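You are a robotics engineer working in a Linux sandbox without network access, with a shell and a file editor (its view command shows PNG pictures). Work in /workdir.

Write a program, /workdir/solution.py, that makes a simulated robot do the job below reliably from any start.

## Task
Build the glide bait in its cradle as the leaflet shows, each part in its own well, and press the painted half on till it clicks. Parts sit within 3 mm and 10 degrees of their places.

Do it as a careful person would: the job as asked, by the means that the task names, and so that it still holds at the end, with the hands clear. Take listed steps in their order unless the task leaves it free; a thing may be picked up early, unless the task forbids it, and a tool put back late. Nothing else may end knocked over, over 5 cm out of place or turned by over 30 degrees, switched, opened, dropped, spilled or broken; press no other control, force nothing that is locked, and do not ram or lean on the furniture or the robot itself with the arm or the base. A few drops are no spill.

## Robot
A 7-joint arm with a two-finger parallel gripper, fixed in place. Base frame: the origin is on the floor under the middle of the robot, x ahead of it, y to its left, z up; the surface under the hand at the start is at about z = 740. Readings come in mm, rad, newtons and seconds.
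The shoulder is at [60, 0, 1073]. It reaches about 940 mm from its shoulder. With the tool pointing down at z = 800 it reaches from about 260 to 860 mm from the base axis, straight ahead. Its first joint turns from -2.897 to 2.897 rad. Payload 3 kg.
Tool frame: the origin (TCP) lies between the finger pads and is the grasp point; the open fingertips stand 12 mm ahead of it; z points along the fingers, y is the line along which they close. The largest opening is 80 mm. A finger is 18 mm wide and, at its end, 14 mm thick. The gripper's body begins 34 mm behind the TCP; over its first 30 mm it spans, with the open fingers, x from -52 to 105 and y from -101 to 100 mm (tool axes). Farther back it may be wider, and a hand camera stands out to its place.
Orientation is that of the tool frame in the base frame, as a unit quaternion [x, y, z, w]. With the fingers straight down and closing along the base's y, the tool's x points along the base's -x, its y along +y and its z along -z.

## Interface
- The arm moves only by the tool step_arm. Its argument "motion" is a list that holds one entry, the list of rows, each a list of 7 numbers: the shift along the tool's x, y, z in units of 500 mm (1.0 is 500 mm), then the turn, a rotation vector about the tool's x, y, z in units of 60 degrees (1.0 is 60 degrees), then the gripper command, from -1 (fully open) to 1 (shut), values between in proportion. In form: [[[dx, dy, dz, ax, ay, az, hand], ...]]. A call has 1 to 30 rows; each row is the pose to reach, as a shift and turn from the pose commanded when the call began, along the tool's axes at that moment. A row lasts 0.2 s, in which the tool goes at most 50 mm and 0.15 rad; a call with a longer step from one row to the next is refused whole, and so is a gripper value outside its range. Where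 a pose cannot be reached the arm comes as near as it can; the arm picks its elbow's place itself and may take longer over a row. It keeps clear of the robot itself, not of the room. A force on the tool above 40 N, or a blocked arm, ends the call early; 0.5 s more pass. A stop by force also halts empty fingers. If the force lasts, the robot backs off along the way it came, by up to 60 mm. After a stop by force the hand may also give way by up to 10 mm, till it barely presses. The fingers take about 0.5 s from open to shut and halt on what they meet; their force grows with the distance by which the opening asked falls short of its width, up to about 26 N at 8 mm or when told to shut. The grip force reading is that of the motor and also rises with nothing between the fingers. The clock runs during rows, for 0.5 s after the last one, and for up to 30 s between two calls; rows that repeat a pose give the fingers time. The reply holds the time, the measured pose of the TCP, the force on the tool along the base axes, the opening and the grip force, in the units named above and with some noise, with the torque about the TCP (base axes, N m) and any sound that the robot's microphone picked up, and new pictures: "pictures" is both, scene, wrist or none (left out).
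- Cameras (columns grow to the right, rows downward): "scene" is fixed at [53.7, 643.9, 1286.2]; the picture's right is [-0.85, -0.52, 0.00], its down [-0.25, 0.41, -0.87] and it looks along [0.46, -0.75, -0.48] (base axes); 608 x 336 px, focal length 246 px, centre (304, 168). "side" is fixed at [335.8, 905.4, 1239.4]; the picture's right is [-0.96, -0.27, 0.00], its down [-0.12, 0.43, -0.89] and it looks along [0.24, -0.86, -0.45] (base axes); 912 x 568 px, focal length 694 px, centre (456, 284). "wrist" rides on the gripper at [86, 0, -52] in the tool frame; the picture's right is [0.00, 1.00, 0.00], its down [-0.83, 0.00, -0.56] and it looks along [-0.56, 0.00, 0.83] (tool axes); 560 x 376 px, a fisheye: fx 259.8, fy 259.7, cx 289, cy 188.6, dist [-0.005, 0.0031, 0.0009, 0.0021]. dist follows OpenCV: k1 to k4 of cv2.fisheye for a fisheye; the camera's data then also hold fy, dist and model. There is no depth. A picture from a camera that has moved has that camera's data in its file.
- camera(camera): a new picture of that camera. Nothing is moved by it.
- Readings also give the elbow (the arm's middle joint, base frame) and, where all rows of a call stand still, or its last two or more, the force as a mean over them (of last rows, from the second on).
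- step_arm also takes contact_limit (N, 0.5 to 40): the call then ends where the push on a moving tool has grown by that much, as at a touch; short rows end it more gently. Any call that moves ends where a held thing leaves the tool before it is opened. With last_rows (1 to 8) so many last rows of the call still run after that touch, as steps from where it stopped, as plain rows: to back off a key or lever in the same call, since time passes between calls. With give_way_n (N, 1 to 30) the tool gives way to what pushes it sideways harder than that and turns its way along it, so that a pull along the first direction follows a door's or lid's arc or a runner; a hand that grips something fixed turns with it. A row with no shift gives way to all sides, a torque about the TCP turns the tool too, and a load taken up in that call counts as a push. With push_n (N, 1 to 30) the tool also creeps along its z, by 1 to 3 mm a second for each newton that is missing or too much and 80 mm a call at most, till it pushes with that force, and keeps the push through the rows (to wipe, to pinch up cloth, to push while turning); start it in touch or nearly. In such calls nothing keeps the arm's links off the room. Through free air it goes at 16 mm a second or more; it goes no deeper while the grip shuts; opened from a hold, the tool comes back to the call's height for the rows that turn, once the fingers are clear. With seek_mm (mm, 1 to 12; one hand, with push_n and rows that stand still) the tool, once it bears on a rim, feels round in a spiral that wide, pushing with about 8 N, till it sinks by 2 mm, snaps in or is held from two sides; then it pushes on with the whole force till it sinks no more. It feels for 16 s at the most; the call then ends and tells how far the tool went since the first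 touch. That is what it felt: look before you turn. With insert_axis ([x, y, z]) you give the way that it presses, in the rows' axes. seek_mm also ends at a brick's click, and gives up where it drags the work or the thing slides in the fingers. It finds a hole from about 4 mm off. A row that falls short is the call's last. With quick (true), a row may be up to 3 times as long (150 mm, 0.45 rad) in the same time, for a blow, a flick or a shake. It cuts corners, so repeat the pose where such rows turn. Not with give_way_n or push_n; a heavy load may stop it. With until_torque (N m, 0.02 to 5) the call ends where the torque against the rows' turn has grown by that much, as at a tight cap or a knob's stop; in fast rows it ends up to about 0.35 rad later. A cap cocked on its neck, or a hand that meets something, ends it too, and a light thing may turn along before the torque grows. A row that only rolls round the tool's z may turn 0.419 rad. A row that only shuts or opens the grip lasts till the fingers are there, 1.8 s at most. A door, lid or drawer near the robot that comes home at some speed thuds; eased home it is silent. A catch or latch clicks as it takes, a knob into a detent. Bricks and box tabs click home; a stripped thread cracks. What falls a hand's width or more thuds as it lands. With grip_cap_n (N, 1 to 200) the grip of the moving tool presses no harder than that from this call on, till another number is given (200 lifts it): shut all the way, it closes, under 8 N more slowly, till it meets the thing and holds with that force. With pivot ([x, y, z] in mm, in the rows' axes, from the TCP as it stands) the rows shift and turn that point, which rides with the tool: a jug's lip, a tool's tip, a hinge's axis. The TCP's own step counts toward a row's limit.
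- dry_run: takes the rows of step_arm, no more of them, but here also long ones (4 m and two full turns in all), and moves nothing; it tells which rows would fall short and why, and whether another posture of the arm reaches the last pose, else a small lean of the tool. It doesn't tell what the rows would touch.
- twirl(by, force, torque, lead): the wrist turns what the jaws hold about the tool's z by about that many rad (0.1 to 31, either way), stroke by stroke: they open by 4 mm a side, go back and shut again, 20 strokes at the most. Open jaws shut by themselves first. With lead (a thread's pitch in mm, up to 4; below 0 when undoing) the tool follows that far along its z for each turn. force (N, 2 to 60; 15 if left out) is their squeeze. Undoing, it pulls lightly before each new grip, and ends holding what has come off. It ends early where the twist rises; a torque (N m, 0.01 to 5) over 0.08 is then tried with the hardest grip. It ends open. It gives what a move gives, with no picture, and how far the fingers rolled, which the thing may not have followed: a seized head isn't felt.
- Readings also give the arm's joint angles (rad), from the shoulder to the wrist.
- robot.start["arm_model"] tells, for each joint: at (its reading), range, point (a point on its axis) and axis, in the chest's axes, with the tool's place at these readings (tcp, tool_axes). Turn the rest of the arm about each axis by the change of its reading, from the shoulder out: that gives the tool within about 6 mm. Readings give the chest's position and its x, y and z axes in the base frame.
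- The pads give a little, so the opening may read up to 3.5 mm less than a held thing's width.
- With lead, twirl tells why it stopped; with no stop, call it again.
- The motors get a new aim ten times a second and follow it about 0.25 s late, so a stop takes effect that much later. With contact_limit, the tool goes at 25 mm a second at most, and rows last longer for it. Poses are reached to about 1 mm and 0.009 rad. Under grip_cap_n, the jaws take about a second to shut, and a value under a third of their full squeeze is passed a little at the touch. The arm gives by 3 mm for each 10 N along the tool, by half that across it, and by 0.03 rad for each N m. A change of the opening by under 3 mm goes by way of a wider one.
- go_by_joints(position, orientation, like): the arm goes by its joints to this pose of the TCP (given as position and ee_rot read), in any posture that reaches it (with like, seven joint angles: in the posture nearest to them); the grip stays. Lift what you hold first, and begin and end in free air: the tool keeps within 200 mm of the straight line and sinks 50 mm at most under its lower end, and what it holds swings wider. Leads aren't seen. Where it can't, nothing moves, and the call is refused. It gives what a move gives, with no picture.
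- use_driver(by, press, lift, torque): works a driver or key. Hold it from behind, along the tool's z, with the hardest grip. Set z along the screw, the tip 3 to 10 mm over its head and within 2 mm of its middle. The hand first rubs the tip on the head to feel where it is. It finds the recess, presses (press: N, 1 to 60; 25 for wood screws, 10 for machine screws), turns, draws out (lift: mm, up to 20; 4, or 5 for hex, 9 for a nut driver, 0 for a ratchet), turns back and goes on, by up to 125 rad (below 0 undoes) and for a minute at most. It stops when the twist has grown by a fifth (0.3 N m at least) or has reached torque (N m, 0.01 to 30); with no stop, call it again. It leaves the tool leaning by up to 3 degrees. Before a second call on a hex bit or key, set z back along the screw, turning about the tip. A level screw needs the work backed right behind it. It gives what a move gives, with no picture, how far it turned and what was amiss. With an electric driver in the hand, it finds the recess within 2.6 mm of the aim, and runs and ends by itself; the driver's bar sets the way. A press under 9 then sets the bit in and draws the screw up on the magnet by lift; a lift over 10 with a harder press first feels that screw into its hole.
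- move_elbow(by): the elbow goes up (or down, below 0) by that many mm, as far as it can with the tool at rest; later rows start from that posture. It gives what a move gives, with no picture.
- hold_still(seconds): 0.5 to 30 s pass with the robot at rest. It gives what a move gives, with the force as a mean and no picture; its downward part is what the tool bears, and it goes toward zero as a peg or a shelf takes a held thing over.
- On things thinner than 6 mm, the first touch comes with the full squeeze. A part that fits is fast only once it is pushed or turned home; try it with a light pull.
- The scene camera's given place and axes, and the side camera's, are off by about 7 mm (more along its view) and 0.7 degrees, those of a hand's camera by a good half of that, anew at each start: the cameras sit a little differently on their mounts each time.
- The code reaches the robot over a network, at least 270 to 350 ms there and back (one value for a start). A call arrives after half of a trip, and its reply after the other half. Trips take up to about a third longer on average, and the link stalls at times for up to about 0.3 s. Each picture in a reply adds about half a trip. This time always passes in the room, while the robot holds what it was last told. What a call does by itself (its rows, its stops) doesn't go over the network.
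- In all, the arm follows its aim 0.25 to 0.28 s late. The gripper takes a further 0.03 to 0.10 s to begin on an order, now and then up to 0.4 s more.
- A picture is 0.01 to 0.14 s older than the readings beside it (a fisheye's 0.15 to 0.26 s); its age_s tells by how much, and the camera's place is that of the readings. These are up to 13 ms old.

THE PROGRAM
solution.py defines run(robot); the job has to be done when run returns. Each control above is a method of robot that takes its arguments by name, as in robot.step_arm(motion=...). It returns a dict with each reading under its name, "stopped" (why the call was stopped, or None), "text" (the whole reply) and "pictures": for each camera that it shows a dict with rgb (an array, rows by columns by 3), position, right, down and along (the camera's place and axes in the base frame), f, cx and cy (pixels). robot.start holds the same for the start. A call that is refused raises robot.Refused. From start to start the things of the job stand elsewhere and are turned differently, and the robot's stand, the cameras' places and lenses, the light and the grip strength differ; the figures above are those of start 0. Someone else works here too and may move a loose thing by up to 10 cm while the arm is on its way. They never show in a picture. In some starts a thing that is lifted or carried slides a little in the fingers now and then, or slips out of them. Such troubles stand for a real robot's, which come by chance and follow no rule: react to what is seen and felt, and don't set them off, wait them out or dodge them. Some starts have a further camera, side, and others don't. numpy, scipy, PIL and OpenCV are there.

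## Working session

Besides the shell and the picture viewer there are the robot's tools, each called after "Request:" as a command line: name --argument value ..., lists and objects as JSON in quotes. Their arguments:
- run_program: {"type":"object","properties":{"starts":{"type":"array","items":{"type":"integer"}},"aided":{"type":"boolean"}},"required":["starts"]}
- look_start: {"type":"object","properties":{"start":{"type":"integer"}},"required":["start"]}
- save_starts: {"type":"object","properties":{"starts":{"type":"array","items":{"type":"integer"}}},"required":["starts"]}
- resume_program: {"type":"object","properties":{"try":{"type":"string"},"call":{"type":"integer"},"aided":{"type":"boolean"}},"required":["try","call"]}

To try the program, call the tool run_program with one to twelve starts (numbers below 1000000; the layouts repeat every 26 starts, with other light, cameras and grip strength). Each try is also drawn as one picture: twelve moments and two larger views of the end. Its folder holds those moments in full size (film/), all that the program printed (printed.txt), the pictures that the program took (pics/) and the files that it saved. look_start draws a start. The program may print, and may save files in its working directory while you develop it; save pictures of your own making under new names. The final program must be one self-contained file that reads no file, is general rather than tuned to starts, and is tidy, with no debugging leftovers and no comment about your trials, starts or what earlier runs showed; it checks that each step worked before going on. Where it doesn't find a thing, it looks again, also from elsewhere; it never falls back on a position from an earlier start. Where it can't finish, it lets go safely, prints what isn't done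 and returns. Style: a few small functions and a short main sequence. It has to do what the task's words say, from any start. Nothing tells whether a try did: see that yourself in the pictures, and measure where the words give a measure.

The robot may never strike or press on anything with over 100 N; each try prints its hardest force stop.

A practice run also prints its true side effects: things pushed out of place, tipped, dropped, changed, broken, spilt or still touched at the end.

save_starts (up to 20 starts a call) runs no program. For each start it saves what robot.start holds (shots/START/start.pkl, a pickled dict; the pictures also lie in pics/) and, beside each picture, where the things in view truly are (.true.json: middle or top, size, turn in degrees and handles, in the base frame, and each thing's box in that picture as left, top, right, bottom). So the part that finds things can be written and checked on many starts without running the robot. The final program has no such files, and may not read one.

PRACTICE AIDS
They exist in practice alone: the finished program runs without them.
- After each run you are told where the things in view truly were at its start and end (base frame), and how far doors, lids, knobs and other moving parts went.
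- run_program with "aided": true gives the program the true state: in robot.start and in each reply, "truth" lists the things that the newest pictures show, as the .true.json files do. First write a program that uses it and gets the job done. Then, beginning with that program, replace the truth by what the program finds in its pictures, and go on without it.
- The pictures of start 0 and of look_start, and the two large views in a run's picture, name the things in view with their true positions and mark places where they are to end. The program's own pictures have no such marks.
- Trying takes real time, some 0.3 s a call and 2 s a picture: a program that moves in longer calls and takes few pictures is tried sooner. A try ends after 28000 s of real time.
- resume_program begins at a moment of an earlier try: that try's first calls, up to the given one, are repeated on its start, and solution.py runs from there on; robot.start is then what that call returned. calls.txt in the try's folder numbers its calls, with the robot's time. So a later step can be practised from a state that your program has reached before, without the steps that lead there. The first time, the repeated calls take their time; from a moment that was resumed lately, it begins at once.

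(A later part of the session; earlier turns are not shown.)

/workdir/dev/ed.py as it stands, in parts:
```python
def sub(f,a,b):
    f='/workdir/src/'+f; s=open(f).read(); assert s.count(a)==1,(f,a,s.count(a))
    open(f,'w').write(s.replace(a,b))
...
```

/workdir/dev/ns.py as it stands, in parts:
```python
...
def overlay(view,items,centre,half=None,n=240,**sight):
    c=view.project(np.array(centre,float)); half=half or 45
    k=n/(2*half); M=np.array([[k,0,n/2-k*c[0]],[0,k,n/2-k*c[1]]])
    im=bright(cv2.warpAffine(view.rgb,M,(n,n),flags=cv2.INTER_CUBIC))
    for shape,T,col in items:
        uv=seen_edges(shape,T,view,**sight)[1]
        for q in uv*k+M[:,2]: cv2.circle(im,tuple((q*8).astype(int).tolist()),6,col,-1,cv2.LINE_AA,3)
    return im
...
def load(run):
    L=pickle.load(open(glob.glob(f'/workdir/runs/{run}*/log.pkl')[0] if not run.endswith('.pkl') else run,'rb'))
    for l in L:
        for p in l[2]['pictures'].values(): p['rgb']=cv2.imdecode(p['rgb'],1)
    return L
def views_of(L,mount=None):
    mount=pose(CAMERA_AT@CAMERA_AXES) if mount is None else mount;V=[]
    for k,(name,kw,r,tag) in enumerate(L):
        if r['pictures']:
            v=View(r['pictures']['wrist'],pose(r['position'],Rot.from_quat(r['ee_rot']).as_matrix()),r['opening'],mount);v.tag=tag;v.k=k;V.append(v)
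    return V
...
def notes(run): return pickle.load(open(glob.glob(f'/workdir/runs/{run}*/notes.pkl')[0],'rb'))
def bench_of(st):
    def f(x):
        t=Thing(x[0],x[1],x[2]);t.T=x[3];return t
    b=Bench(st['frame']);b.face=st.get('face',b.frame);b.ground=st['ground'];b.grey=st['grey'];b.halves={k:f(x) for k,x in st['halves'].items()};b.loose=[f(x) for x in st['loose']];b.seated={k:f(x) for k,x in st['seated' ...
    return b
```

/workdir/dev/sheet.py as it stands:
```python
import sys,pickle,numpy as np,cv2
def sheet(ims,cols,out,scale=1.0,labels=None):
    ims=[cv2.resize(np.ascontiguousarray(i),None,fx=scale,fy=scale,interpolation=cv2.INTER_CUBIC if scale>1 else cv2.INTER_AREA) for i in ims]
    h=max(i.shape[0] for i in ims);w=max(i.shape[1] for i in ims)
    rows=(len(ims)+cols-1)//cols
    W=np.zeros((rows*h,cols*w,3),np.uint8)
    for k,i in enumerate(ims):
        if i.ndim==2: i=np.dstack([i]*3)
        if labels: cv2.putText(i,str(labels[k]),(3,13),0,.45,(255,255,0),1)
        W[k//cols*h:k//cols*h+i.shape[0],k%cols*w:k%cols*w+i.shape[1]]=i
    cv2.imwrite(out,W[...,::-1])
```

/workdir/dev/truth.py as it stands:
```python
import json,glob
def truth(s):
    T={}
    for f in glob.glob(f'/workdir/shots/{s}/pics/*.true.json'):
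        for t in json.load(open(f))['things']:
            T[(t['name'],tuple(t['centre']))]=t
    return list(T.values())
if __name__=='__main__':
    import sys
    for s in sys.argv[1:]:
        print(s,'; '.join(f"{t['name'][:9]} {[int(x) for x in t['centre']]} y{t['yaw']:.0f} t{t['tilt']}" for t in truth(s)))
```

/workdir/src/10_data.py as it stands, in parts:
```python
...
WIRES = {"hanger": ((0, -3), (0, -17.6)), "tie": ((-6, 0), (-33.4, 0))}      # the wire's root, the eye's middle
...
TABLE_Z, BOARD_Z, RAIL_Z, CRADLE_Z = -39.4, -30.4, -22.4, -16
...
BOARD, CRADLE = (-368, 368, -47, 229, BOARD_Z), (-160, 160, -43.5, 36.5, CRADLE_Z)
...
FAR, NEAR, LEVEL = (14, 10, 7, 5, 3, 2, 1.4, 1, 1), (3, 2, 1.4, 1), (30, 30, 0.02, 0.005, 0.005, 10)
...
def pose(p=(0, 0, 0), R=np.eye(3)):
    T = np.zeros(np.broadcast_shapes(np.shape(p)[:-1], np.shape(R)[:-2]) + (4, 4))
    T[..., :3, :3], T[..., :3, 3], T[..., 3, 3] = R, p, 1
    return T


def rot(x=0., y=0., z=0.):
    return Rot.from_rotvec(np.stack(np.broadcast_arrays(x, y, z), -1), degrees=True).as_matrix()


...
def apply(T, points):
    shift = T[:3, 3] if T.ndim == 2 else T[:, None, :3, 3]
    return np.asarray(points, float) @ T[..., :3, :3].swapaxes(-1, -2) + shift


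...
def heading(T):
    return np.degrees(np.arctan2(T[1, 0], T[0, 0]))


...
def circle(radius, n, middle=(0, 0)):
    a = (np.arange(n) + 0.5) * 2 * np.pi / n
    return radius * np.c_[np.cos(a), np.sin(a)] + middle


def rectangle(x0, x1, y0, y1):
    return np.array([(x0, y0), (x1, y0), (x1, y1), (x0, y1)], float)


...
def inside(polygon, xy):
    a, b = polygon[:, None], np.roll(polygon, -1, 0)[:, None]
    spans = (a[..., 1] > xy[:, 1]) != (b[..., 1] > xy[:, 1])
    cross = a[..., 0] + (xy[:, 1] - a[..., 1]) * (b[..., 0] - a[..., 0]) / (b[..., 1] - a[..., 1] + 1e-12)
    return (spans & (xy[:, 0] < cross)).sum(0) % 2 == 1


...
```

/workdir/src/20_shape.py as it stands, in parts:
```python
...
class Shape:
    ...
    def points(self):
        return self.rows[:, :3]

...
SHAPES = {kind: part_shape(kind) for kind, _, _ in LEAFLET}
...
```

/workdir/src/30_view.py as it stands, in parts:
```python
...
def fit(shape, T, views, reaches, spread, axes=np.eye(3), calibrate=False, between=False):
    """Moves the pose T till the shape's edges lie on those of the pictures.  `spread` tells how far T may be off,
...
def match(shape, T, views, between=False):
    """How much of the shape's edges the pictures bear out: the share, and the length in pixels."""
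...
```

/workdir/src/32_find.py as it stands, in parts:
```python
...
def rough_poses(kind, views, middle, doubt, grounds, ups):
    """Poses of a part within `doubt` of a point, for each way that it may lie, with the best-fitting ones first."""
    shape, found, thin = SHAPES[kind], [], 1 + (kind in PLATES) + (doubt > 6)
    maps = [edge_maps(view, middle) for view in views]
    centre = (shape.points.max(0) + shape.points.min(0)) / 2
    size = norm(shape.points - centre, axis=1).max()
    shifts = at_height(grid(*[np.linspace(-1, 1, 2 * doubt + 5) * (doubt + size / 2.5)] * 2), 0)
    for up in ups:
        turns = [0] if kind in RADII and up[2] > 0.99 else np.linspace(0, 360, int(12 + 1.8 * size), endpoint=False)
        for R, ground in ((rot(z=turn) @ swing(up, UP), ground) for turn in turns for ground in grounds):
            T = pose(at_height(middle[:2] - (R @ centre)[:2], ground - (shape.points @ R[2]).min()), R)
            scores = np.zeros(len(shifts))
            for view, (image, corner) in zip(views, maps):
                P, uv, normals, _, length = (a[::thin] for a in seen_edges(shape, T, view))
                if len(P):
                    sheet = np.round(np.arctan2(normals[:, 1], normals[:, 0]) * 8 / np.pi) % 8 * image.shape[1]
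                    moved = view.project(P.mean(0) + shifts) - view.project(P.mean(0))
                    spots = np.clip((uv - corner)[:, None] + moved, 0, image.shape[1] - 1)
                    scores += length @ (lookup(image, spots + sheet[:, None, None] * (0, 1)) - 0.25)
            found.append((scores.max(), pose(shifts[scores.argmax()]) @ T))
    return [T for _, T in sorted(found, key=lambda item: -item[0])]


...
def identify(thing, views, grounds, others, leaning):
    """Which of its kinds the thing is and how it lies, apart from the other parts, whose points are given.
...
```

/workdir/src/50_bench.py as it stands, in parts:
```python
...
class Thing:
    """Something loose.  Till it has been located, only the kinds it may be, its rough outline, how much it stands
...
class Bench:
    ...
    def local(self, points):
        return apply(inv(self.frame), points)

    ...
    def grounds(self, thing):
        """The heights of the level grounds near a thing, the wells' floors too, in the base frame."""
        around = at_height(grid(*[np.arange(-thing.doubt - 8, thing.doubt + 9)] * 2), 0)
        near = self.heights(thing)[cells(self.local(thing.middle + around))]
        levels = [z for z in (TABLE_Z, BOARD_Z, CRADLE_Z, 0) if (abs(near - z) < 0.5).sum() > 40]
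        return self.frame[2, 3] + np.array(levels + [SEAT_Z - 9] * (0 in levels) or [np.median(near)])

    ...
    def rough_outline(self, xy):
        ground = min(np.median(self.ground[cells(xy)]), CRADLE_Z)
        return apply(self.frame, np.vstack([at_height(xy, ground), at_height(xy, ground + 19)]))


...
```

```bash
cd /workdir; cat src/80_handle.py src/90_halves.py; cat dev/rec.py dev/ns.py dev/brief.py
```

```text
# ------------------------------------------------------------------------------------------------- handling
def drawn_back(tool, by=25):
    return tool @ pose((0, 0, -by))


def close_on(arm, tool, width):
    """Brings the open fingers to the pose, shuts them and checks that they hold something of that width."""
    arm.move(tool, step=4, contact_limit=6)
    note("approach", bool(arm.reply["stopped"]), apply(inv(arm.tool), tool[:3, 3]), arm.reply["ft_force"])  #dev
    if norm((arm.tool - tool)[:3, 3]) > (3 if arm.reply["stopped"] else 5):
        raise Trouble("the fingers met something on their way")
    arm.fingers(0)
    note("closed", arm.reply["opening"], width, arm.reply["ft_force"])  #dev
    if not arm.holds(width):
        raise Trouble("the fingers did not close on it as planned")


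def take(arm, bench, thing, plan, views):
    """Picks a part up.  Returns its pose in the tool's frame."""
    shape = SHAPES[thing.kinds[0]]
    arm.fingers(plan.opening)
    tag("hover")  #dev
    view = look_from(arm, bench, drawn_back(plan.pick))
    T = fit(shape, thing.T, views + [view], NEAR[2:], (2, 2, 2, 3, 3, 3), between=True)
    note("hover", T[:3, 3] - thing.T[:3, 3], match(shape, T, [view], True), T=T, kind=thing.kinds[0])  #dev
    if match(shape, T, [view], True)[0] < 0.25:
        raise Trouble("it is not where it was")
    tool = pose((T - thing.T)[:3, 3]) @ plan.pick
    bench.failed.append(tool)
    close_on(arm, tool, plan.width)
    bench.failed.pop()
    held = pose(apply(inv(arm.tool), tool[:3, 3]) * (1, 0, 1)) @ inv(plan.grip)
    arm.go(drawn_back(raised(arm.aim, 14), 8), step=10)
    return held


def carry(arm, bench, thing, place, held, via=()):
    """Brings the held thing to a pose.  Returns how it sits in the fingers there, and a picture."""
    load = apply(held, SHAPES[thing.kinds[0]].points[::3])
    tag("carry")  #dev
    view = look_from(arm, bench, place @ inv(held), step=30, via=via, without=thing, load=load)
    if not arm.holds(None):
        raise Trouble("it slipped out of the fingers")
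    return in_hand(thing.kinds[0], held, view), view


def lower(arm, tool, limit):
    """Lowers the tool to a pose, or till it meets that force.  Returns how far short it stays."""
    arm.move(raised(tool, -0.5), step=2.5, contact_limit=limit)
    note("lowered", (arm.tool - tool)[:3, 3], arm.reply["ft_force"], bool(arm.reply["stopped"]))  #dev
    return (arm.tool - tool)[2, 3]


def set_in(arm, bench, thing, seat, held):
    """Lowers the held thing into its seat, a pose in the bait's frame; where it meets a rim, it looks again and
    then tries the points round about.  Tells whether it is in, and how it sits in the fingers."""
    is_part, kind = thing in bench.loose, thing.kinds[0]
    for attempt, aside in enumerate(np.vstack([np.zeros((2, 2)), circle(1.5, 6), circle(2.9, 11)])):
        if attempt in (0, 1, 2, 8):
            via = detour(bench, arm.aim, bench.face @ seat) if is_part and not attempt else ()
            held, view = carry(arm, bench, thing, raised(bench.face @ seat, 17), held, via)
            if is_part:
                bench.follow([view], Thing([], None).put(kind, view.tool @ held))
        tool = bench.face @ pose((*aside, 0)) @ seat @ inv(held)
        arm.go(raised(tool, 12), step=10)
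        if lower(arm, tool, 12 if is_part else 5) < (5.3 if is_part else 3.3):
            return True, held
    bench.failed.append(tool)
    arm.go(raised(arm.aim, 20), step=10)
    return False, held


def let_go(arm, by):
    """Opens the fingers by so much and draws them back.  Returns a picture from there."""
    arm.fingers(min(arm.reply["opening"] + by, 80))
    tag("let go")  #dev
    return arm.picture(drawn_back(arm.aim), step=10)


def put_down(arm, bench, thing, place, held):
    """Sets the held thing down on the bench."""
    held, _ = carry(arm, bench, thing, raised(place, 12), held)
    lower(arm, raised(place @ inv(held), -4), 2.5)
    thing.put(thing.kinds[0], arm.tool @ held).weight = 2
    let_go(arm, 14)


def upright_at(bench, point):
    """The tool's pose with the fingertips at a point of the bait's frame, closing along the bait."""
    tools = bench.face @ pose(np.add(point, TIP * UP), rot(z=np.array([90, 270])) @ DOWN)
    return tools[awkwardness(tools).argmin()]


def press(arm, bench, point, force):
    """Presses with the shut fingertips on a point of the bait's frame.  Returns how far above it they end."""
    tool = upright_at(bench, point)
    travel(arm, bench, raised(tool, 18))
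    arm.fingers(0)
    arm.move(raised(tool, -1 - force / 2), step=1.2, contact_limit=force)
    height = (arm.tool - tool)[2, 3]
    note("pressed", point, height, arm.reply["ft_force"], arm.reply["stopped"])  #dev
    arm.go(raised(tool, 25), step=10)
    return height


def ease_tail(arm, bench, well):
    """The tail fin overhangs and tips out of its well unless its peg leans on the well's front wall.  So it is
    pushed flat and forward, and then let go slowly from under a finger.  Returns a picture of it."""
    tool = upright_at(bench, (*well[1:], 2.8))
    arm.fingers(17)
    if norm((arm.aim - tool)[:3, 3]) < 16:
        tool = tool @ pose(R=rot(z=180 * (angle(arm.aim[:3, 0], tool[:3, 0]) > 90)))
        arm.move(raised(tool, 2), step=2)
    else:
        travel(arm, bench, raised(tool, 24))
        arm.go(raised(tool, 12))
    arm.move(tool, step=0.7, contact_limit=4)
    arm.fingers(0)
    arm.move(pose(-0.8 * bench.face[:3, 0]) @ arm.aim, rest=3)
    arm.fingers(17)
    tag("ease")  #dev
    return arm.picture(raised(arm.aim, 18), step=0.7)


def tip_over(arm, bench, thing, start, end):
    """Pushes a fin over with the shut fingertips."""
    travel(arm, bench, raised(start, 20))
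    arm.fingers(0)
    arm.move(start, end, step=4, contact_limit=6)
    note("tipped", (arm.tool - end)[:3, 3], arm.reply["ft_force"])  #dev
    arm.go(raised(arm.aim, 30), step=10)
    bench.mislay(thing, thing.middle + (end - start)[:3, 3] / 3)


def back_off(arm):
    """Sets down what may be left between the fingers, lets go and rises."""
    if arm.grip == 0 and arm.holds(None):
        arm.move(raised(arm.aim, -120), step=5, contact_limit=4)
    arm.fingers(min(max(arm.reply["opening"] + 6, arm.grip), 80))
    arm.move(drawn_back(raised(arm.aim, 30), 20), step=15, rest=2)


# ------------------------------------------------------------------------------------------------- the parts
def sits(arm, bench, well, views):
    """Makes sure that a part sits in its well, and presses it down if it stands high.  If it does not sit, it is
    listed as loose again."""
    thing = bench.seated[well]
    for attempt in range(8):
        bench.follow(views)
        height = seat_height(bench, well, views)
        if height < SEATED:
            return True
        if attempt and height > 10 or attempt == (7 if well[0] == "tail fin" else 3):
            break
        if well[0] == "tail fin" and height < 10:
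            ease_tail(arm, bench, well)
        elif attempt:
            press(arm, bench, (*well[1:], 9 + SEAT_Z), 5)
        views = look_at(arm, bench, thing, 2)
    bench.mislay(bench.seated.pop(well), thing.T[:3, 3])
    return False


def move_part(arm, bench, thing, views, well):
    """Takes a part to its well, or to the table if it cannot be held for that.  Tells whether it is in the well."""
    if push := plan_tipping(bench, thing):
        tip_over(arm, bench, thing, *push)
        return False
    plan = plan_step(bench, thing, well)
    if not plan:
        bench.failed.append(pose(thing.middle))
        raise Trouble("the fingers have no room")
    note("plan", well, "insert" if plan.into_well else "park", plan.cost, plan.width, plan.opening, "lean", angle(plan.pick[:3, 2], -UP), angle((plan.place @ plan.grip)[:3, 2], -UP), "grip", plan.grip[:3, 3])  #dev
    held, place = take(arm, bench, thing, plan, views), plan.place
    if plan.into_well:
        done, held = set_in(arm, bench, thing, inv(bench.face) @ place, held)
        if done:
            view = ease_tail(arm, bench, well) if well[0] == "tail fin" else let_go(arm, 5)
            bench.loose.remove(thing)
            bench.seated[well] = thing.put(well[0], bench.well(well))
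            return sits(arm, bench, well, [view])
        place = standing(well[0], place[:3, :3], free_spot(bench, thing))
    put_down(arm, bench, thing, place, held)
    return False


def recover(arm, bench, thing):
    """After a mishap, looks for the part under the hand or just behind it, if it can be there, then everywhere."""
    under, origin, near = bench.local(arm.tool[:3, 3]), bench.local(thing.middle), True
    if arm.grip == 0 and thing in bench.loose:
        near = arm.holds(None) or norm((under - origin)[:2]) < 40
        if not near and (abs(under[:2]) < (170, 45)).all():
            under[1], near = (under[1] + 45 * np.sign(origin[1])) / 2, True
        bench.mislay(thing, apply(bench.frame, under))
    back_off(arm)
    if thing in bench.loose and not (near and locate(arm, bench, thing)):
        survey(arm, bench)


def fill(arm, bench, well):
    """Gets a part into the well."""
    for _ in range(10):
        thing, views = find(arm, bench, well[0])
        try:
            if move_part(arm, bench, thing, views, well):
                return
        except Trouble as trouble:
            print(f"{well[0]}: {trouble}")
            note("TROUBLE", well[0], trouble, bench.local(arm.tool[:3, 3]))  #dev
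            recover(arm, bench, thing)
    raise Trouble(f"a {well[0]} is not in its well")


def fill_all(arm, bench):
    """Fills the wells in the leaflet's order and goes over them all once more."""
    for _ in range(3):
        for well in LEAFLET:
            if well not in bench.seated:
                checkpoint(arm, bench)  #dev
                fill(arm, bench, well)
        checkpoint(arm, bench)  #dev
        tag("check")  #dev
        views = look_over(arm, bench, bench.face, 4)
        if not bench.follow(views):
            raise Trouble("the lower half has left the cradle")
        if all([seat_height(bench, well, views) < SEATED or sits(arm, bench, well, views) for well in LEAFLET]):
            return
    raise Trouble("not all parts sit in their wells")


# ------------------------------------------------------------------------------------------------- the halves
def half_grip(bench, name):
    """The tool's pose in the frame of a half: low on the lower half, the tips just under the painted half's rim."""
    choices = pose((*HALF_GRIP, 1 if name == "lower half" else TIP - 1.5), rot(z=np.array([0, 180])) @ DOWN)
    return choices[(awkwardness(bench.halves[name].T @ choices) + awkwardness(bench.face @ choices)).argmin()]


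def move_half(arm, bench, name, height):
    """Takes a half by its edges and lowers it to that height over the bait's place, or else puts it back.
    Tells whether it got there."""
    half, grip = bench.halves[name], half_grip(bench, name)
    top = max(bench.face[2, 3], half.T[2, 3]) + height + 26
    arm.fingers(74)
    tag("half hover")  #dev
    view = look_from(arm, bench, drawn_back(half.T @ grip, 35))
    T = fit(SHAPES[name], half.T, [view], (5, *NEAR), (1, 1, 0.02, 0.005, 0.005, 0.3), between=True)
    note("half hover", apply(inv(half.T), T[:3, 3]), heading(inv(half.T) @ T), match(SHAPES[name], T, [view], True))  #dev
    if match(SHAPES[name], T, [view], True)[0] < 0.5 or norm((T - half.T)[:3, 3]) > 5:
        raise Trouble("it is not where it was")
    close_on(arm, half.T @ grip, 58)
    held = inv(arm.tool) @ half.T
    held[1, 3] -= apply(held, (*HALF_GRIP, 0))[1]
    over = [raised(T, top - T[2, 3]) for T in (half.T, bench.face)]
    arm.go(*over @ inv(held), step=20)
    done, held = set_in(arm, bench, half, pose(height * UP), held)
    if done:
        let_go(arm, 12)
    else:
        arm.go(*over[::-1] @ inv(held), step=20)
        put_down(arm, bench, half, half.T, held)
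    return done


def seat_lower_half(arm, bench):
    for _ in range(5):
        try:
            done = move_half(arm, bench, "lower half", 0)
        except Trouble as trouble:
            print(f"lower half: {trouble}")
            note("TROUBLE", "lower half", trouble)  #dev
            done = back_off(arm)
        T = locate_large(arm, bench, "lower half", bench.frame if done else None)
        bench.put_half("lower half", T)
        if norm(apply(inv(bench.frame) @ T, at_height(OUTLINE, 0)) - at_height(OUTLINE, 0), axis=1).max() < 4:
            bench.frame = bench.face = levelled(T)
            return
    raise Trouble("the lower half is not in the cradle")


def draw_forward(arm, bench):
    """Draws the painted half away from the leaflet with the fingertips if the hand has no room to grip it there.
    Tells whether it did."""
    half, pulls = bench.halves["painted half"], np.arange(0, 24, 2)
    shifts = pose(-pulls[:, None] * bench.frame[:3, 1])
    _, hand = bench.gaps(shifts @ half.T @ half_grip(bench, "painted half"), 74)
    note("pull", hand)  #dev
    if hand[2] > 0:
        return False
    shift = shifts[np.argmax(np.append(hand[:-1] > 0, True))]
    hook = drawn_back(half.T @ pose((HALF_GRIP[0], 41, 0), rot(z=-3) @ rot(x=12) @ rot(z=90) @ DOWN), TIP)
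    arm.fingers(60)
    travel(arm, bench, raised(hook, 25))
    if lower(arm, hook, 3) < 3:
        arm.move(shifts[2] @ shift @ arm.aim, step=4, contact_limit=8)
    arm.go(raised(inv(shifts[1]) @ arm.aim, 30), step=10)
    half.put("painted half", shift @ half.T)
    return True


def press_home(arm, bench):
    """Presses the painted half down in the middle, then near its ends, till it has clicked and is down."""
    bench.put_half("painted half", raised(bench.face, 4))
    for (x, y), force in zip(PRESS_POINTS * 2, (18, 18, 18, 30, 30, 30)):
        if press(arm, bench, (x, y, HALF_THICK + LID_Z), force) < 2 and "snap" in arm.sounds:
            return True
    return False


def close_bait(arm, bench):
    """Sets the painted half on the pegs, presses it home and looks whether it lies there."""
    for _ in range(8):
        T = locate_large(arm, bench, "painted half", bench.halves["painted half"].T)
        bench.put_half("painted half", T)
        if "snap" in arm.sounds:
            if norm(apply(inv(bench.face), T[:3, 3])) > 4:
                break
            return
        try:
            if draw_forward(arm, bench):
                continue
            if not move_half(arm, bench, "painted half", 4.5):
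                fill_all(arm, bench)
            elif not press_home(arm, bench):
                break
        except Trouble as trouble:
            print(f"painted half: {trouble}")
            note("TROUBLE", "painted half", trouble)  #dev
            back_off(arm)
    raise Trouble("the painted half has not clicked home")


def find_things(arm, bench):
    bench.put_half("painted half", locate_large(arm, bench, "painted half"))
    survey(arm, bench)


def twice(step, arm, *more):
    """Does a step of the job, and takes it up once more if it runs into trouble."""
    try:
        return step(arm, *more)
    except Trouble as trouble:
        print(f"{trouble}; trying once more")
        note("AGAIN", trouble)  #dev
        back_off(arm)
        return step(arm, *more)


def run(robot):
    arm = Arm(robot)
    try:
        bench = twice(get_bearings, arm)
        for step in (seat_lower_half, find_things, fill_all, close_bait):
            twice(step, arm, bench)
        print("Done: the glide bait is built and has clicked shut.")
    except (Trouble, robot.Refused) as trouble:
        print("Not done:", trouble)
    back_off(arm)


# ================================================================= development only
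import pickle as _pk, traceback as _tb, time as _tm, copy as _cp
np.set_printoptions(suppress=True, linewidth=250, precision=1)
_NOTES, _STATES, _WALL = [], [], 4000
def _fmt(a):
    if isinstance(a, (float, np.floating)): return '%.2f' % a
    if isinstance(a, (tuple, list)): return '(' + ' '.join(map(_fmt, a)) + ')'
    if isinstance(a, np.ndarray) and a.size == 3 and abs(a).max() <= 1.001: return np.array2string(a, precision=2)
    return str(a)
def note(*a, **kw):
    line = '%d t%.0f ' % (len(_ROBOT.log) - 1, _ROBOT.log[-1][2].get('t', 0)) + ' '.join(map(_fmt, a))
    _NOTES.append((len(_ROBOT.log) - 1, line, a[0], kw))
    open('notes.txt', 'a').write(line + '\n')
def tag(t): _ROBOT.tag = t
def checkpoint(arm, bench):
    f = lambda t: (t.kinds, t.outline, t.weight, t.T)
    _STATES.append(dict(call=len(_ROBOT.log) - 1, mount=arm.mount.copy(), aim=arm.aim, grip=arm.grip, frame=bench.frame, face=bench.face, ground=bench.ground, grey=bench.grey,
                        halves={k: f(t) for k, t in bench.halves.items()}, loose=[f(t) for t in bench.loose], seated={k: f(t) for k, t in bench.seated.items()}))
class _Rec:
    def __init__(s, robot):
        s._r, s.Refused, s.start, s.log, s.tag = robot, robot.Refused, robot.start, [], ''
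        s.t0 = _tm.time()
        s._keep('start', {}, robot.start)
    def _keep(s, name, kw, rep):
        r = dict(rep); r['pictures'] = {}
        for c, p in (rep.get('pictures') or {}).items():
            if c == 'wrist':
                p = dict(p); p['rgb'] = cv2.imencode('.png', p['rgb'])[1]; r['pictures'][c] = p
        s.log.append((name, kw, r, s.tag))
    def __getattr__(s, name):
        def call(**kw):
            if _tm.time() - s.t0 > _WALL: raise RuntimeError('wall cap')
            rep = getattr(s._r, name)(**kw); s._keep(name, kw, rep); return rep
        return call
_run = run
def run(robot):
    global _ROBOT
    r = _ROBOT = _Rec(robot); t = _tm.process_time(); w = _tm.time()
    try: _run(r)
    except Exception: print(_tb.format_exc()[-1500:])
    _pk.dump(r.log, open('log.pkl', 'wb')); _pk.dump((_NOTES, _STATES), open('notes.pkl', 'wb'))
    print('calls', len(r.log) - 1, 'pictures', sum(1 for l in r.log if l[2]['pictures']), 'cpu %.0f wall %.0f' % (_tm.process_time() - t, _tm.time() - w), 'sim', r.log[-1][2].get('t'))
"""loads the src pieces into one namespace for offline work"""
import glob,sys,pickle,os
sys.path.insert(0,'/workdir/dev')
for _f in sorted(glob.glob('/workdir/src/*.py')): exec(compile(open(_f).read(),_f,'exec'))
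from sheet import sheet
np.set_printoptions(suppress=True,linewidth=170,precision=2)
def bright(im,k=None):
    k=k or 230/np.percentile(im,99);return np.clip(im*k,0,255).astype(np.uint8)
def new_mount(): return pose([0,42.0,-92.3])@np.eye(4)
def overlay(view,items,centre,half=None,n=240,**sight):
    c=view.project(np.array(centre,float)); half=half or 45
    k=n/(2*half); M=np.array([[k,0,n/2-k*c[0]],[0,k,n/2-k*c[1]]])
    im=bright(cv2.warpAffine(view.rgb,M,(n,n),flags=cv2.INTER_CUBIC))
    for shape,T,col in items:
        uv=seen_edges(shape,T,view,**sight)[1]
        for q in uv*k+M[:,2]: cv2.circle(im,tuple((q*8).astype(int).tolist()),6,col,-1,cv2.LINE_AA,3)
    return im
def old_views(f,mount):
    V=[]
    for l in pickle.load(open(f,'rb')):
        pic=l['rep']['pictures']['wrist'];v=View(pic,pose(l['p'],l['R']),80,mount);v.tag=l['tag']
        v.given=pose(pic['position'],v.given[:3,:3]);V.append(v)
    return V
def load(run):
    L=pickle.load(open(glob.glob(f'/workdir/runs/{run}*/log.pkl')[0] if not run.endswith('.pkl') else run,'rb'))
    for l in L:
        for p in l[2]['pictures'].values(): p['rgb']=cv2.imdecode(p['rgb'],1)
    return L
def views_of(L,mount=None):
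    mount=pose(CAMERA_AT@CAMERA_AXES) if mount is None else mount;V=[]
    for k,(name,kw,r,tag) in enumerate(L):
        if r['pictures']:
            v=View(r['pictures']['wrist'],pose(r['position'],Rot.from_quat(r['ee_rot']).as_matrix()),r['opening'],mount);v.tag=tag;v.k=k;V.append(v)
    return V
from truth import truth
def true_bench(s):
    t=[t for t in truth(s) if t['name'].startswith('lower')][0]
    return pose([*t['centre'][:2],773],rot(z=t['yaw']))@pose([0,-103,6.4])
def calibrated(run,s):
    f=f'/workdir/dev/cache/{run}_mount.pkl';V=views_of(load(run))
    if os.path.exists(f): V[0].mount[:],T=pickle.load(open(f,'rb'));return V,T
    L=[v for v in V if v.tag=='cal'];face=face_shape(LEAFLET)
    T=fit(face,true_bench(s)@pose([0,103,-6.4]),L,(10,7,5,3,2,1.4,1,1),calibrate=True)
    print(s,T[:3,3],rotvec(T),V[0].mount[:3,3]-CAMERA_AT@CAMERA_AXES,rotvec(V[0].mount),np.round(match(face,T,L),2))
    for v in L: del v.tensor
    pickle.dump((V[0].mount,T),open(f,'wb'));return V,T
def note(*a,**k): pass
def tag(*a): pass
def notes(run): return pickle.load(open(glob.glob(f'/workdir/runs/{run}*/notes.pkl')[0],'rb'))
def bench_of(st):
    def f(x):
        t=Thing(x[0],x[1],x[2]);t.T=x[3];return t
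    b=Bench(st['frame']);b.face=st.get('face',b.frame);b.ground=st['ground'];b.grey=st['grey'];b.halves={k:f(x) for k,x in st['halves'].items()};b.loose=[f(x) for x in st['loose']];b.seated={k:f(x) for k,x in st['seated'].items()}
    return b
import sys,re,glob
def nums(s): return re.findall(r'-?\d+\.?\d*|inf',s)
lo,hi=0,1e9
for run in sys.argv[1:]:
    if ':' in run: run,lo,hi=run.split(':');lo=int(lo);hi=int(hi)
    f=glob.glob(f'/workdir/runs/{run}/notes.txt')[0];print('==',f)
    out=''
    for l in open(f):
        l=re.sub(r'\s+',' ',l.strip()).replace('[ ','[').replace(' ]',']');w=l.split(' ',3);k=w[2]
        if not lo<=int(w[0])<=hi or k in('spot','face','mount','off','pull'): continue
        n=nums(w[3])
        if k=='hover': out+=f' hov{n[3]}'
        elif k=='approach': out+=(' app!'+','.join(n[:3]) if 'True' in l else '')
        elif k=='closed': out+=f' w{n[0]}'
        elif k=='lowered': out+=f' L{float(n[2]):.1f}'
        elif k=='seat': out+=f' S{float(n[0]):.1f}/{n[1][1:]}'
        elif k=='in': out+=(f' ih({n[0]} {n[1][1:]}>{n[2][1:]})' if float(n[2])-float(n[1])>.15 else '')
        elif k=='plan': out+=' |'+re.sub(r'\(.*?\) ','',w[3]).replace('.00','').split(' grip')[0]
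        elif k=='see': out+='\n'+w[0]+' '+re.sub(r' \[[^\[]*\]$','',re.sub(r'^\(.*?\) ','',w[3])).replace('up [','u[')
        else: out+='\n'+(l[:170].replace('stopped in row','r').replace('; the commanded pose is now the measured one','') if k!='stock' else w[0]+' stock')
    print(out)
```

```bash
cd /workdir; cat /tmp/v.py; echo ------; cat /tmp/p64.py; echo -----; cat dev/exp2.py; cat runs/028_start65/notes.txt | grep -v " off " | cut -c1-220 | tail -30; ls runs | tail -20
```

```text
exec(open('/workdir/dev/ns.py').read())
N,S=notes('028_start65');b=bench_of(S[0]);V=views_of(load('028_start65'),S[0]['mount'])
c=apply(b.frame,(328,-60,-28));W=[v for v in V if v.tag in('locate','look at') and norm(v.eye-c)<200][:8]
T=[n[3]['T'] for n in N if n[2]=='see'][0]
ims=[overlay(v,[],c,75,300) for v in W]
ims+= [ims[0]*0]*(8-len(ims))
h=[v for v in V if v.tag=='hover']
V2=views_of(load('028_start74'));H=[v for v in V2 if v.tag=='hook']
row=np.hstack([cv2.resize(h[0].rgb,(600,403)),cv2.resize(H[-1].rgb,(600,403))])
cv2.imwrite('/tmp/a.png',np.vstack([np.hstack(ims[:4]),np.hstack(ims[4:]),row])[...,::-1])
------
exec(open('/workdir/dev/ns.py').read())
N,S=notes('026_start64');st=S[3];b=bench_of(st)
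T=[n[3]['T'] for n in N if n[0]==96 and n[2]=='see'][0]
th=min(b.loose,key=lambda t:norm(t.middle-T[:3,3]));th.put('weight',rested('weight',T))
print([(t.kinds[0],b.local(t.middle).round(),round(float(t.weight),2)) for t in b.loose if norm(t.middle-T[:3,3])<170])
w=LEAFLET[3]
def show(n,p): print(n,p and (round(p.cost,1),p.width,p.opening,round(angle(p.pick[:3,2],-UP)),apply(inv(p.pick),th.T[:3,3]).round(1)))
for loose in (b.loose,[th]):
  b.loose=loose
  for b.give in (0,8,16):
    print('give',b.give);show('ins',plan_insertion(b,th,w));show('park',plan_parking(b,th));show('fetch',plan_fetching(b,th))
print([t for t in truth(13) if 'tie' in t['name']])
-----


def run(robot):
    arm = Arm(robot)
    bench = get_bearings(arm)
    if abs(bench.frame[1, 3] - 50) < 20:
        seat_lower_half(arm, bench)
        find_things(arm, bench); checkpoint(arm, bench)
        half = bench.halves["painted half"]
        for limit in (8, 8, 20):
            half.put("painted half", locate_large(arm, bench, "painted half", half.T))
            hook = drawn_back(half.T @ pose((HALF_GRIP[0], 41, 0), rot(z=-3) @ rot(x=12) @ rot(z=90) @ DOWN), TIP)
            arm.fingers(60)
            travel(arm, bench, raised(hook, 25))
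            lower(arm, hook, 3); tag("hook"); arm.picture(arm.aim)
            for k in range(6):
                arm.move(pose(-4 * bench.frame[:3, 1]) @ arm.aim, step=4, rest=3, pictures="wrist" if k == 5 else "none")
                note("pulling", bench.local(arm.tool[:3, 3]), np.array(arm.reply["ft_force"]) @ bench.frame[:3, :3], np.array(arm.reply["wrist_torque"]) @ bench.frame[:3, :3] * 1000)
                if norm(arm.reply["ft_force"]) > limit:
                    arm.send([arm.aim], pictures="wrist"); break
            arm.move(pose(5 * bench.frame[:3, 1]) @ arm.aim)
            arm.go(raised(arm.aim, 30), step=10)
        locate_large(arm, bench, "painted half", half.T)
    else:
        find_things(arm, bench); checkpoint(arm, bench)
        for xy, kind in (((328, -47), "tie"), ((455, 165), "rattle")):
            thing = Thing([kind], bench.rough_outline(circle(10, 8, xy))); bench.loose = [t for t in bench.loose if norm(t.middle - thing.middle) > 15] + [thing]
            views = locate(arm, bench, thing)
            if kind == "tie": look_at(arm, bench, thing, 4)
            elif views:
                plan = plan_step(bench, thing, LEAFLET[4])
                try: take(arm, bench, thing, plan, views)
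                except Trouble as t: print(t)
    back_off(arm)
0 t0 spot cradle [547.   14.3 763. ] -93.00 0.68
1 t6 spot lower half [662.   2. 773.] -90.00 0.73
9 t38 located lower half [  8.8 115.5  -6.2] [-0.1  0.   3. ] (0.98 0.24)
9 t38 mount [-3.6 -2.8 -2.6] [-0.43  0.37  0.35]
11 t47 spot cradle [558.  -2. 763.] -90.00 0.54
12 t53 spot cradle [558.   2. 763.] -90.00 0.70
16 t71 UNWOUND [ 0.  -0.1  0.   2.5  0.   0.8 -0. ] [ 0.29  0.28 -0.12] None
17 t75 located cradle [14.3 13.1 -0.8] [-1.4  0.1  2.9] (0.95 0.55)
18 t81 spot painted half [762.   2. 763.] -90.00 0.67
23 t101 located painted half [ -0.8 195.4 -22.4] [-0.   -0.    0.06] (0.80 0.38 0.89 0.62 0.52 0.53 0.62 0.49 0.73 0.51 0.47 0.42)
43 t159 stock ((red -230 127 1.00) (tai -306 102 1.00) (yel -213 -11 1.00) (gre -176 139 1.00) (wei 210 -61 0.42) (wei 329 -47 0.42) (rat 362 -42 0.62) (wei 206 -15 0.47) (wei 232 43 0.60) (wei 449 58 0.46) (rat 393 80 0
45 t172 see (tie) 1.00 tie [329.9 -50.5 -26.5] up [ 0.18  0.95 -0.26] 0.53 [ 0.1 -0.1]
46 t178 see (tie) 1.00 tie [329.5 -51.5 -25.1] up [0.22 0.97 0.06] 0.46 [ 0.1 -0.2]
47 t200 see (tie) 1.00 tie [329.5 -49.8 -28.7] up [ 0.13  0.97 -0.19] 0.44 [ 0.2 -0.2]
54 t251 see (rattle) 1.00 rattle [454.9 164.  -29.1] up [-0.   -0.01  1.  ] 0.90 [ 0.3 -1.2]
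56 t259 hover [ 0.04 -0.    0.07] (0.44 186.42)
57 t261 approach False [-0.34  0.22  0.42] (0.60 -0.40 0.10)
58 t262 closed 10.20 None (-0.20 1.00 2.90)
023_start34
023_start42
023_start50
024_start14
024_start24
025_start14
026_start61
026_start62
026_start64
026_start65
026_start66
026_start67
026_start69
026_start70
026_start71
026_start72
026_start73
026_start74
028_start65
028_start74
```

```bash
cd /workdir; cat > /tmp/v2.py <<'E'
exec(open('/workdir/dev/ns.py').read())
import time
N,S=notes('028_start65');b=bench_of(S[0]);V=views_of(load('028_start65'),S[0]['mount'])
c=apply(b.frame,(328,-60,-28));W=[v for v in V if v.tag in('locate','look at') and norm(v.eye-c)<200][:8]
Ts=[n[3]['T'] for n in N if n[2]=='see'][:3]
print([t for t in truth(13) if 'tie' in t['name']])
sh=SHAPES['tie']
# manual start
res=[]
for tilt in (15,20,27,35):
  for roll in (-90,-60,-30,0,30,60,90):
   for yaw in (70,80,90,100,110):
    T=b.frame@pose((329,-49,-27),rot(z=yaw)@rot(y=-tilt)@rot(x=roll))
    F=fit(sh,T,W,(5,*NEAR),(10,10,10,20,20,20))
    res.append((match(sh,F,W)[0],F))
res.sort(key=lambda r:-r[0])
for s,F in res[:8]: print(round(s,2),b.local(F[:3,3]),F[2,:3],heading(inv(b.frame)@F),[round(match(sh,F,[v])[0],2) for v in W])
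F=res[0][1];pickle.dump(F,open('/tmp/tie.pkl','wb'))
ims=[overlay(v,[(sh,F,(0,255,0))],c,60,300) for v in W]
cv2.imwrite('/tmp/a.png',np.vstack([np.hstack(ims[:4]),np.hstack(ims[4:])])[...,::-1])
E
time python3 /tmp/v2.py
```

```text
[{'name': 'long line tie', 'centre': [493.0, -328.0, 751.0], 'size': [44.0, 10.0, 18.0], 'yaw': -2.0, 'tilt': 27, 'foot_top_z': [733.0, 769.0], 'box': [529, 216, 541, 230]}]
0.78 [327.35 -51.38 -20.27] [0.46 0.02 0.89] 88.21143760562656 [np.float64(0.84), np.float64(0.78), np.float64(0.76), np.float64(0.75), np.float64(0.78), np.float64(0.83), np.float64(0.79), np.float64(0.69)]
0.78 [327.35 -51.38 -20.27] [0.46 0.01 0.89] 88.3451066221352 [np.float64(0.83), np.float64(0.78), np.float64(0.76), np.float64(0.77), np.float64(0.79), np.float64(0.81), np.float64(0.79), np.float64(0.69)]
0.78 [327.36 -51.36 -20.26] [0.46 0.01 0.89] 88.62257297769153 [np.float64(0.83), np.float64(0.78), np.float64(0.77), np.float64(0.78), np.float64(0.8), np.float64(0.79), np.float64(0.78), np.float64(0.7)]
0.78 [327.35 -51.39 -20.28] [0.46 0.01 0.89] 88.3822059762504 [np.float64(0.82), np.float64(0.78), np.float64(0.77), np.float64(0.76), np.float64(0.79), np.float64(0.81), np.float64(0.79), np.float64(0.68)]
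0.78 [327.35 -51.39 -20.28] [0.46 0.01 0.89] 88.38427205001788 [np.float64(0.82), np.float64(0.78), np.float64(0.77), np.float64(0.76), np.float64(0.79), np.float64(0.82), np.float64(0.79), np.float64(0.68)]
0.78 [327.35 -51.39 -20.28] [0.46 0.01 0.89] 88.39563627907013 [np.float64(0.82), np.float64(0.78), np.float64(0.77), np.float64(0.76), np.float64(0.79), np.float64(0.81), np.float64(0.79), np.float64(0.68)]
0.78 [327.35 -51.38 -20.28] [0.46 0.01 0.89] 88.37570243517916 [np.float64(0.82), np.float64(0.77), np.float64(0.77), np.float64(0.76), np.float64(0.79), np.float64(0.81), np.float64(0.79), np.float64(0.68)]
0.78 [327.35 -51.39 -20.28] [0.46 0.01 0.89] 88.39606228567467 [np.float64(0.82), np.float64(0.78), np.float64(0.77), np.float64(0.76), np.float64(0.79), np.float64(0.81), np.float64(0.79), np.float64(0.68)]
real	0m22.865s
user	0m22.154s
sys	0m0.260s
```

View /tmp/a.png

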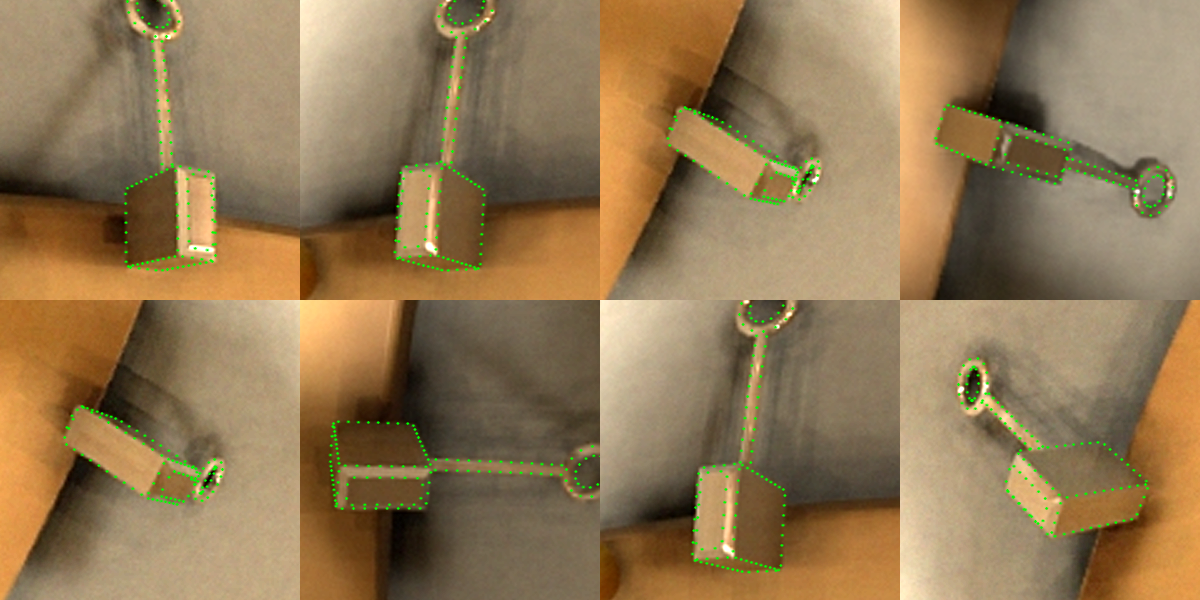

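```bash
cd /workdir; cp -r src /tmp/src_026; python3 - <<'E'
exec(open('/workdir/dev/ed.py').read())
print(open('/workdir/dev/ed.py').read())
sub('32_find','''    centre = (shape.points.max(0) + shape.points.min(0)) / 2
    size = norm(shape.points - centre, axis=1).max()
''','''    centre = (shape.points.max(0) + shape.points.min(0)) / 2
    size = norm(shape.points - centre, axis=1).max()
    centre /= 2 if kind in WIRES else 1      # a thin wire hardly shows in a survey
''')
E
cat > /tmp/v3.py <<'E'
exec(open('/workdir/dev/ns.py').read())
import time
N,S=notes('028_start65');b=bench_of(S[0]);V=views_of(load('028_start65'),S[0]['mount'])
c=apply(b.frame,(328,-60,-28));W=[v for v in V if v.tag in('locate','look at') and norm(v.eye-c)<200][:8]
for views in (W[:2],W[2:4],W[4:6],W[6:8],W[:3]):
    th=Thing(['tie'],b.rough_outline(circle(10,8,(329,-47))));b.loose=[t for t in b.loose if norm(t.middle-th.middle)>15]
    t=time.time();k,T=identify(th,views,b.grounds(th),[],len(views)>2)
    print(b.grounds(th)-b.frame[2,3],k,b.local(T[:3,3]),T[2,:3],match(SHAPES[k],T,views),time.time()-t)
E
python3 /tmp/v3.py
```

```text
def sub(f,a,b):
    f='/workdir/src/'+f; s=open(f).read(); assert s.count(a)==1,(f,a,s.count(a))
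    open(f,'w').write(s.replace(a,b))
def redef(f,name,new,indent=''):
    """replaces a whole function"""
    import re
    f='/workdir/src/'+f; L=open(f).read().split('\n')
    i=[k for k,l in enumerate(L) if l.startswith(indent+'def '+name+'(')]; assert len(i)==1,(f,name,i); i=i[0]
    j=i+1
    while j<len(L) and (not L[j].strip() or L[j].startswith(indent+' ')): j+=1
    while not L[j-1].strip(): j-=1
    open(f,'w').write('\n'.join(L[:i]+new.strip('\n').split('\n')*bool(new.strip())+L[j:]))

[-39.4 -30.4] tie [330.1  -50.44 -26.86] [ 0.12  0.97 -0.23] (np.float64(0.5297472727623875), np.float64(849.0002447450142)) 2.2929134368896484
[-39.4 -30.4] tie [332.4  -51.32 -35.96] [0.17 0.01 0.99] (np.float64(0.4472322757150136), np.float64(742.1769250602908)) 2.4550893306732178
[-39.4 -30.4] tie [322.69 -48.49 -31.14] [ 0.19 -0.09  0.98] (np.float64(0.46854463402952473), np.float64(852.2959837525766)) 2.3931844234466553
[-39.4 -30.4] tie [331.2  -48.73 -26.27] [0.28 0.03 0.96] (np.float64(0.4954099308127932), np.float64(932.1811490654369)) 2.340869665145874
[-39.4 -30.4] tie [329.56 -51.53 -25.13] [0.23 0.97 0.06] (np.float64(0.4541246370523213), np.float64(1365.138409707919)) 25.837866067886353Traceback (most recent call last):
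  File "<stdin>", line 3, in <module>
  File "<string>", line 2, in sub
FileNotFoundError: [Errno 2] No such file or directory: '/workdir/src/32_find'
```

```bash
cd /workdir; python3 - <<'E'
exec(open('/workdir/dev/ed.py').read())
sub('32_find.py','''    centre = (shape.points.max(0) + shape.points.min(0)) / 2
    size = norm(shape.points - centre, axis=1).max()
''','''    centre = (shape.points.max(0) + shape.points.min(0)) / 2
    size = norm(shape.points - centre, axis=1).max()
    centre /= 2 if kind in WIRES else 1      # a thin wire hardly shows in a survey
''')
E
python3 /tmp/v3.py
```

```text
[-39.4 -30.4] tie [327.27 -51.44 -20.29] [0.46 0.02 0.89] (np.float64(0.8053148634232686), np.float64(1012.2094371972805)) 2.2777674198150635
[-39.4 -30.4] tie [332.42 -51.71 -36.47] [0.17 0.01 0.99] (np.float64(0.45444317753937336), np.float64(738.3083312968237)) 2.2637431621551514
[-39.4 -30.4] tie [327.3  -51.44 -20.39] [0.46 0.01 0.89] (np.float64(0.8089855889439633), np.float64(836.9194398039515)) 2.2661633491516113
[-39.4 -30.4] tie [327.61 -51.31 -20.61] [0.45 0.02 0.89] (np.float64(0.7594375124398448), np.float64(946.0380946395965)) 2.2924368381500244
[-39.4 -30.4] tie [327.32 -51.42 -20.33] [0.46 0.02 0.89] (np.float64(0.7982454002388134), np.float64(1325.3063030192682)) 26.73056721687317
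```

```bash
cd /workdir; cat > /tmp/low.py <<'E'
exec(open('/workdir/dev/ns.py').read())
rows=[]
for f in sorted(glob.glob('/workdir/runs/02[1-8]_*/notes.pkl')):
    N,S=pickle.load(open(f,'rb'))
    if not S: continue
    b=bench_of(S[0])
    for n in N:
        if n[2]=='see':
            T=n[3]['T'];k=n[3]['kind'];share=float(n[1].split('] ')[-1].split(' [')[0]) if 0 else float(n[1].split(']')[-2].split('[')[0])
            P=b.local(apply(T,SHAPES[k].points));on=inside(rectangle(*np.add(BOARD[:4],(5,-5,5,-5))),P[:,:2])
            low=(P[:,2]-np.where(on,BOARD_Z,TABLE_Z)).min()
            rows.append((share,low,k,f.split('/')[-2],n[0],b.local(T[:3,3]).round()))
A=np.array([r[:2] for r in rows])
for lo,hi in ((0,.45),(.45,.52),(.52,.6),(.6,.7),(.7,1)):
    a=A[(A[:,0]>lo)&(A[:,0]<=hi),1];print(lo,hi,len(a),np.percentile(a,[0,1,5,50,95,100]))
for r in rows:
    if r[0]>.52 and r[1]<-2: print(r)
E
python3 /tmp/low.py; grep -h "^calls" runs/026*/printed.txt
```

```text
0 0.45 186 [-17.53 -14.65 -10.9   -2.28  11.97  32.42]
0.45 0.52 142 [-21.87 -16.72 -12.15  -1.12  14.71  27.48]
0.52 0.6 164 [-19.24 -16.16 -11.6    0.86  14.92  25.86]
0.6 0.7 98 [-19.5  -14.05  -1.82   0.6   13.33  28.28]
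0.7 1 606 [-1.96 -0.48 -0.03  0.56  1.13 30.36]
(0.59, np.float64(-4.612059473412707), 'weight', '024_start14', 248, array([-42.,   9., -29.]))
(0.61, np.float64(-13.879162743797771), 'tie', '026_start64', 258, array([-504.,  213.,  -38.]))
(0.65, np.float64(-10.379678343079014), 'hanger', '026_start64', 299, array([-501.,  212.,  -41.]))
(0.61, np.float64(-4.429396771185544), 'weight', '026_start64', 309, array([-140.,  -35.,  -25.]))
(0.59, np.float64(-11.116676018861746), 'weight', '026_start64', 313, array([-134.,  -34.,  -32.]))
(0.56, np.float64(-2.648760349929354), 'weight', '026_start64', 314, array([-139.,  -36.,  -23.]))
(0.59, np.float64(-12.875205121685532), 'tie', '026_start64', 409, array([-506.,  213.,  -41.]))
(0.6, np.float64(-17.817685877130977), 'tie', '026_start64', 410, array([-508.,  214.,  -43.]))
(0.6, np.float64(-19.241854068748673), 'tie', '026_start64', 411, array([-508.,  214.,  -43.]))
(0.53, np.float64(-3.0643421720169286), 'rattle', '026_start64', 462, array([-260.,  -27.,  -25.]))
(0.55, np.float64(-13.316301198603675), 'tie', '026_start64', 573, array([-465.,  146.,  -46.]))
(0.54, np.float64(-15.183975540111284), 'tie', '026_start64', 574, array([-466.,  146.,  -47.]))
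(0.53, np.float64(-8.640507534989617), 'tie', '026_start64', 577, array([511., 247., -38.]))
(0.58, np.float64(-10.09545140665589), 'tie', '026_start64', 584, array([-503.,  213.,  -36.]))
(0.54, np.float64(-3.7494911903837433), 'tie', '026_start64', 683, array([-506.,  221.,  -34.]))
(0.62, np.float64(-19.49932321012475), 'tie', '026_start64', 737, array([-509.,  214.,  -45.]))
(0.56, np.float64(-12.421756075380223), 'tie', '026_start64', 739, array([-463.,  147.,  -44.]))
(0.6, np.float64(-12.622431863761769), 'tie', '026_start64', 740, array([-463.,  144.,  -43.]))
(0.58, np.float64(-14.395794515457943), 'tie', '026_start64', 741, array([-464.,  144.,  -44.]))
(0.53, np.float64(-6.173438110188137), 'weight', '026_start64', 749, array([-11., -35., -30.]))
(0.65, np.float64(-12.397852682466329), 'hanger', '026_start64', 858, array([-503.,  212.,  -43.]))
(0.55, np.float64(-5.554609179150795), 'tie', '026_start65', 375, array([324., -49., -28.]))
(0.53, np.float64(-11.683816368918748), 'tie', '026_start65', 457, array([ 50., 209., -34.]))
(0.56, np.float64(-2.51789506527755), 'tie', '026_start65', 478, array([-72., 222., -30.]))
(0.57, np.float64(-5.747473805990673), 'tie', '026_start65', 489, array([-205.,  -29.,  -27.]))
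(0.6, np.float64(-4.90473669899027), 'tie', '026_start65', 537, array([327., -48., -28.]))
calls 423 pictures 218 cpu 445 wall 3030 sim 1427.9
calls 295 pictures 197 cpu 798 wall 3626 sim 1647.5
calls 907 pictures 773 cpu 7895 wall 14046 sim 6743.0
calls 684 pictures 455 cpu 5453 wall 10243 sim 4179.7
calls 384 pictures 193 cpu 402 wall 2739 sim 1348.8
calls 345 pictures 167 cpu 264 wall 2070 sim 1163.1
calls 378 pictures 174 cpu 244 wall 2095 sim 1192.6
calls 414 pictures 258 cpu 407 wall 2796 sim 1430.2
calls 460 pictures 236 cpu 316 wall 2635 sim 1459.5
calls 371 pictures 177 cpu 254 wall 2138 sim 1191.5
calls 451 pictures 266 cpu 1111 wall 4547 sim 1875.2
calls 656 pictures 342 cpu 1158 wall 4930 sim 2445.8
```

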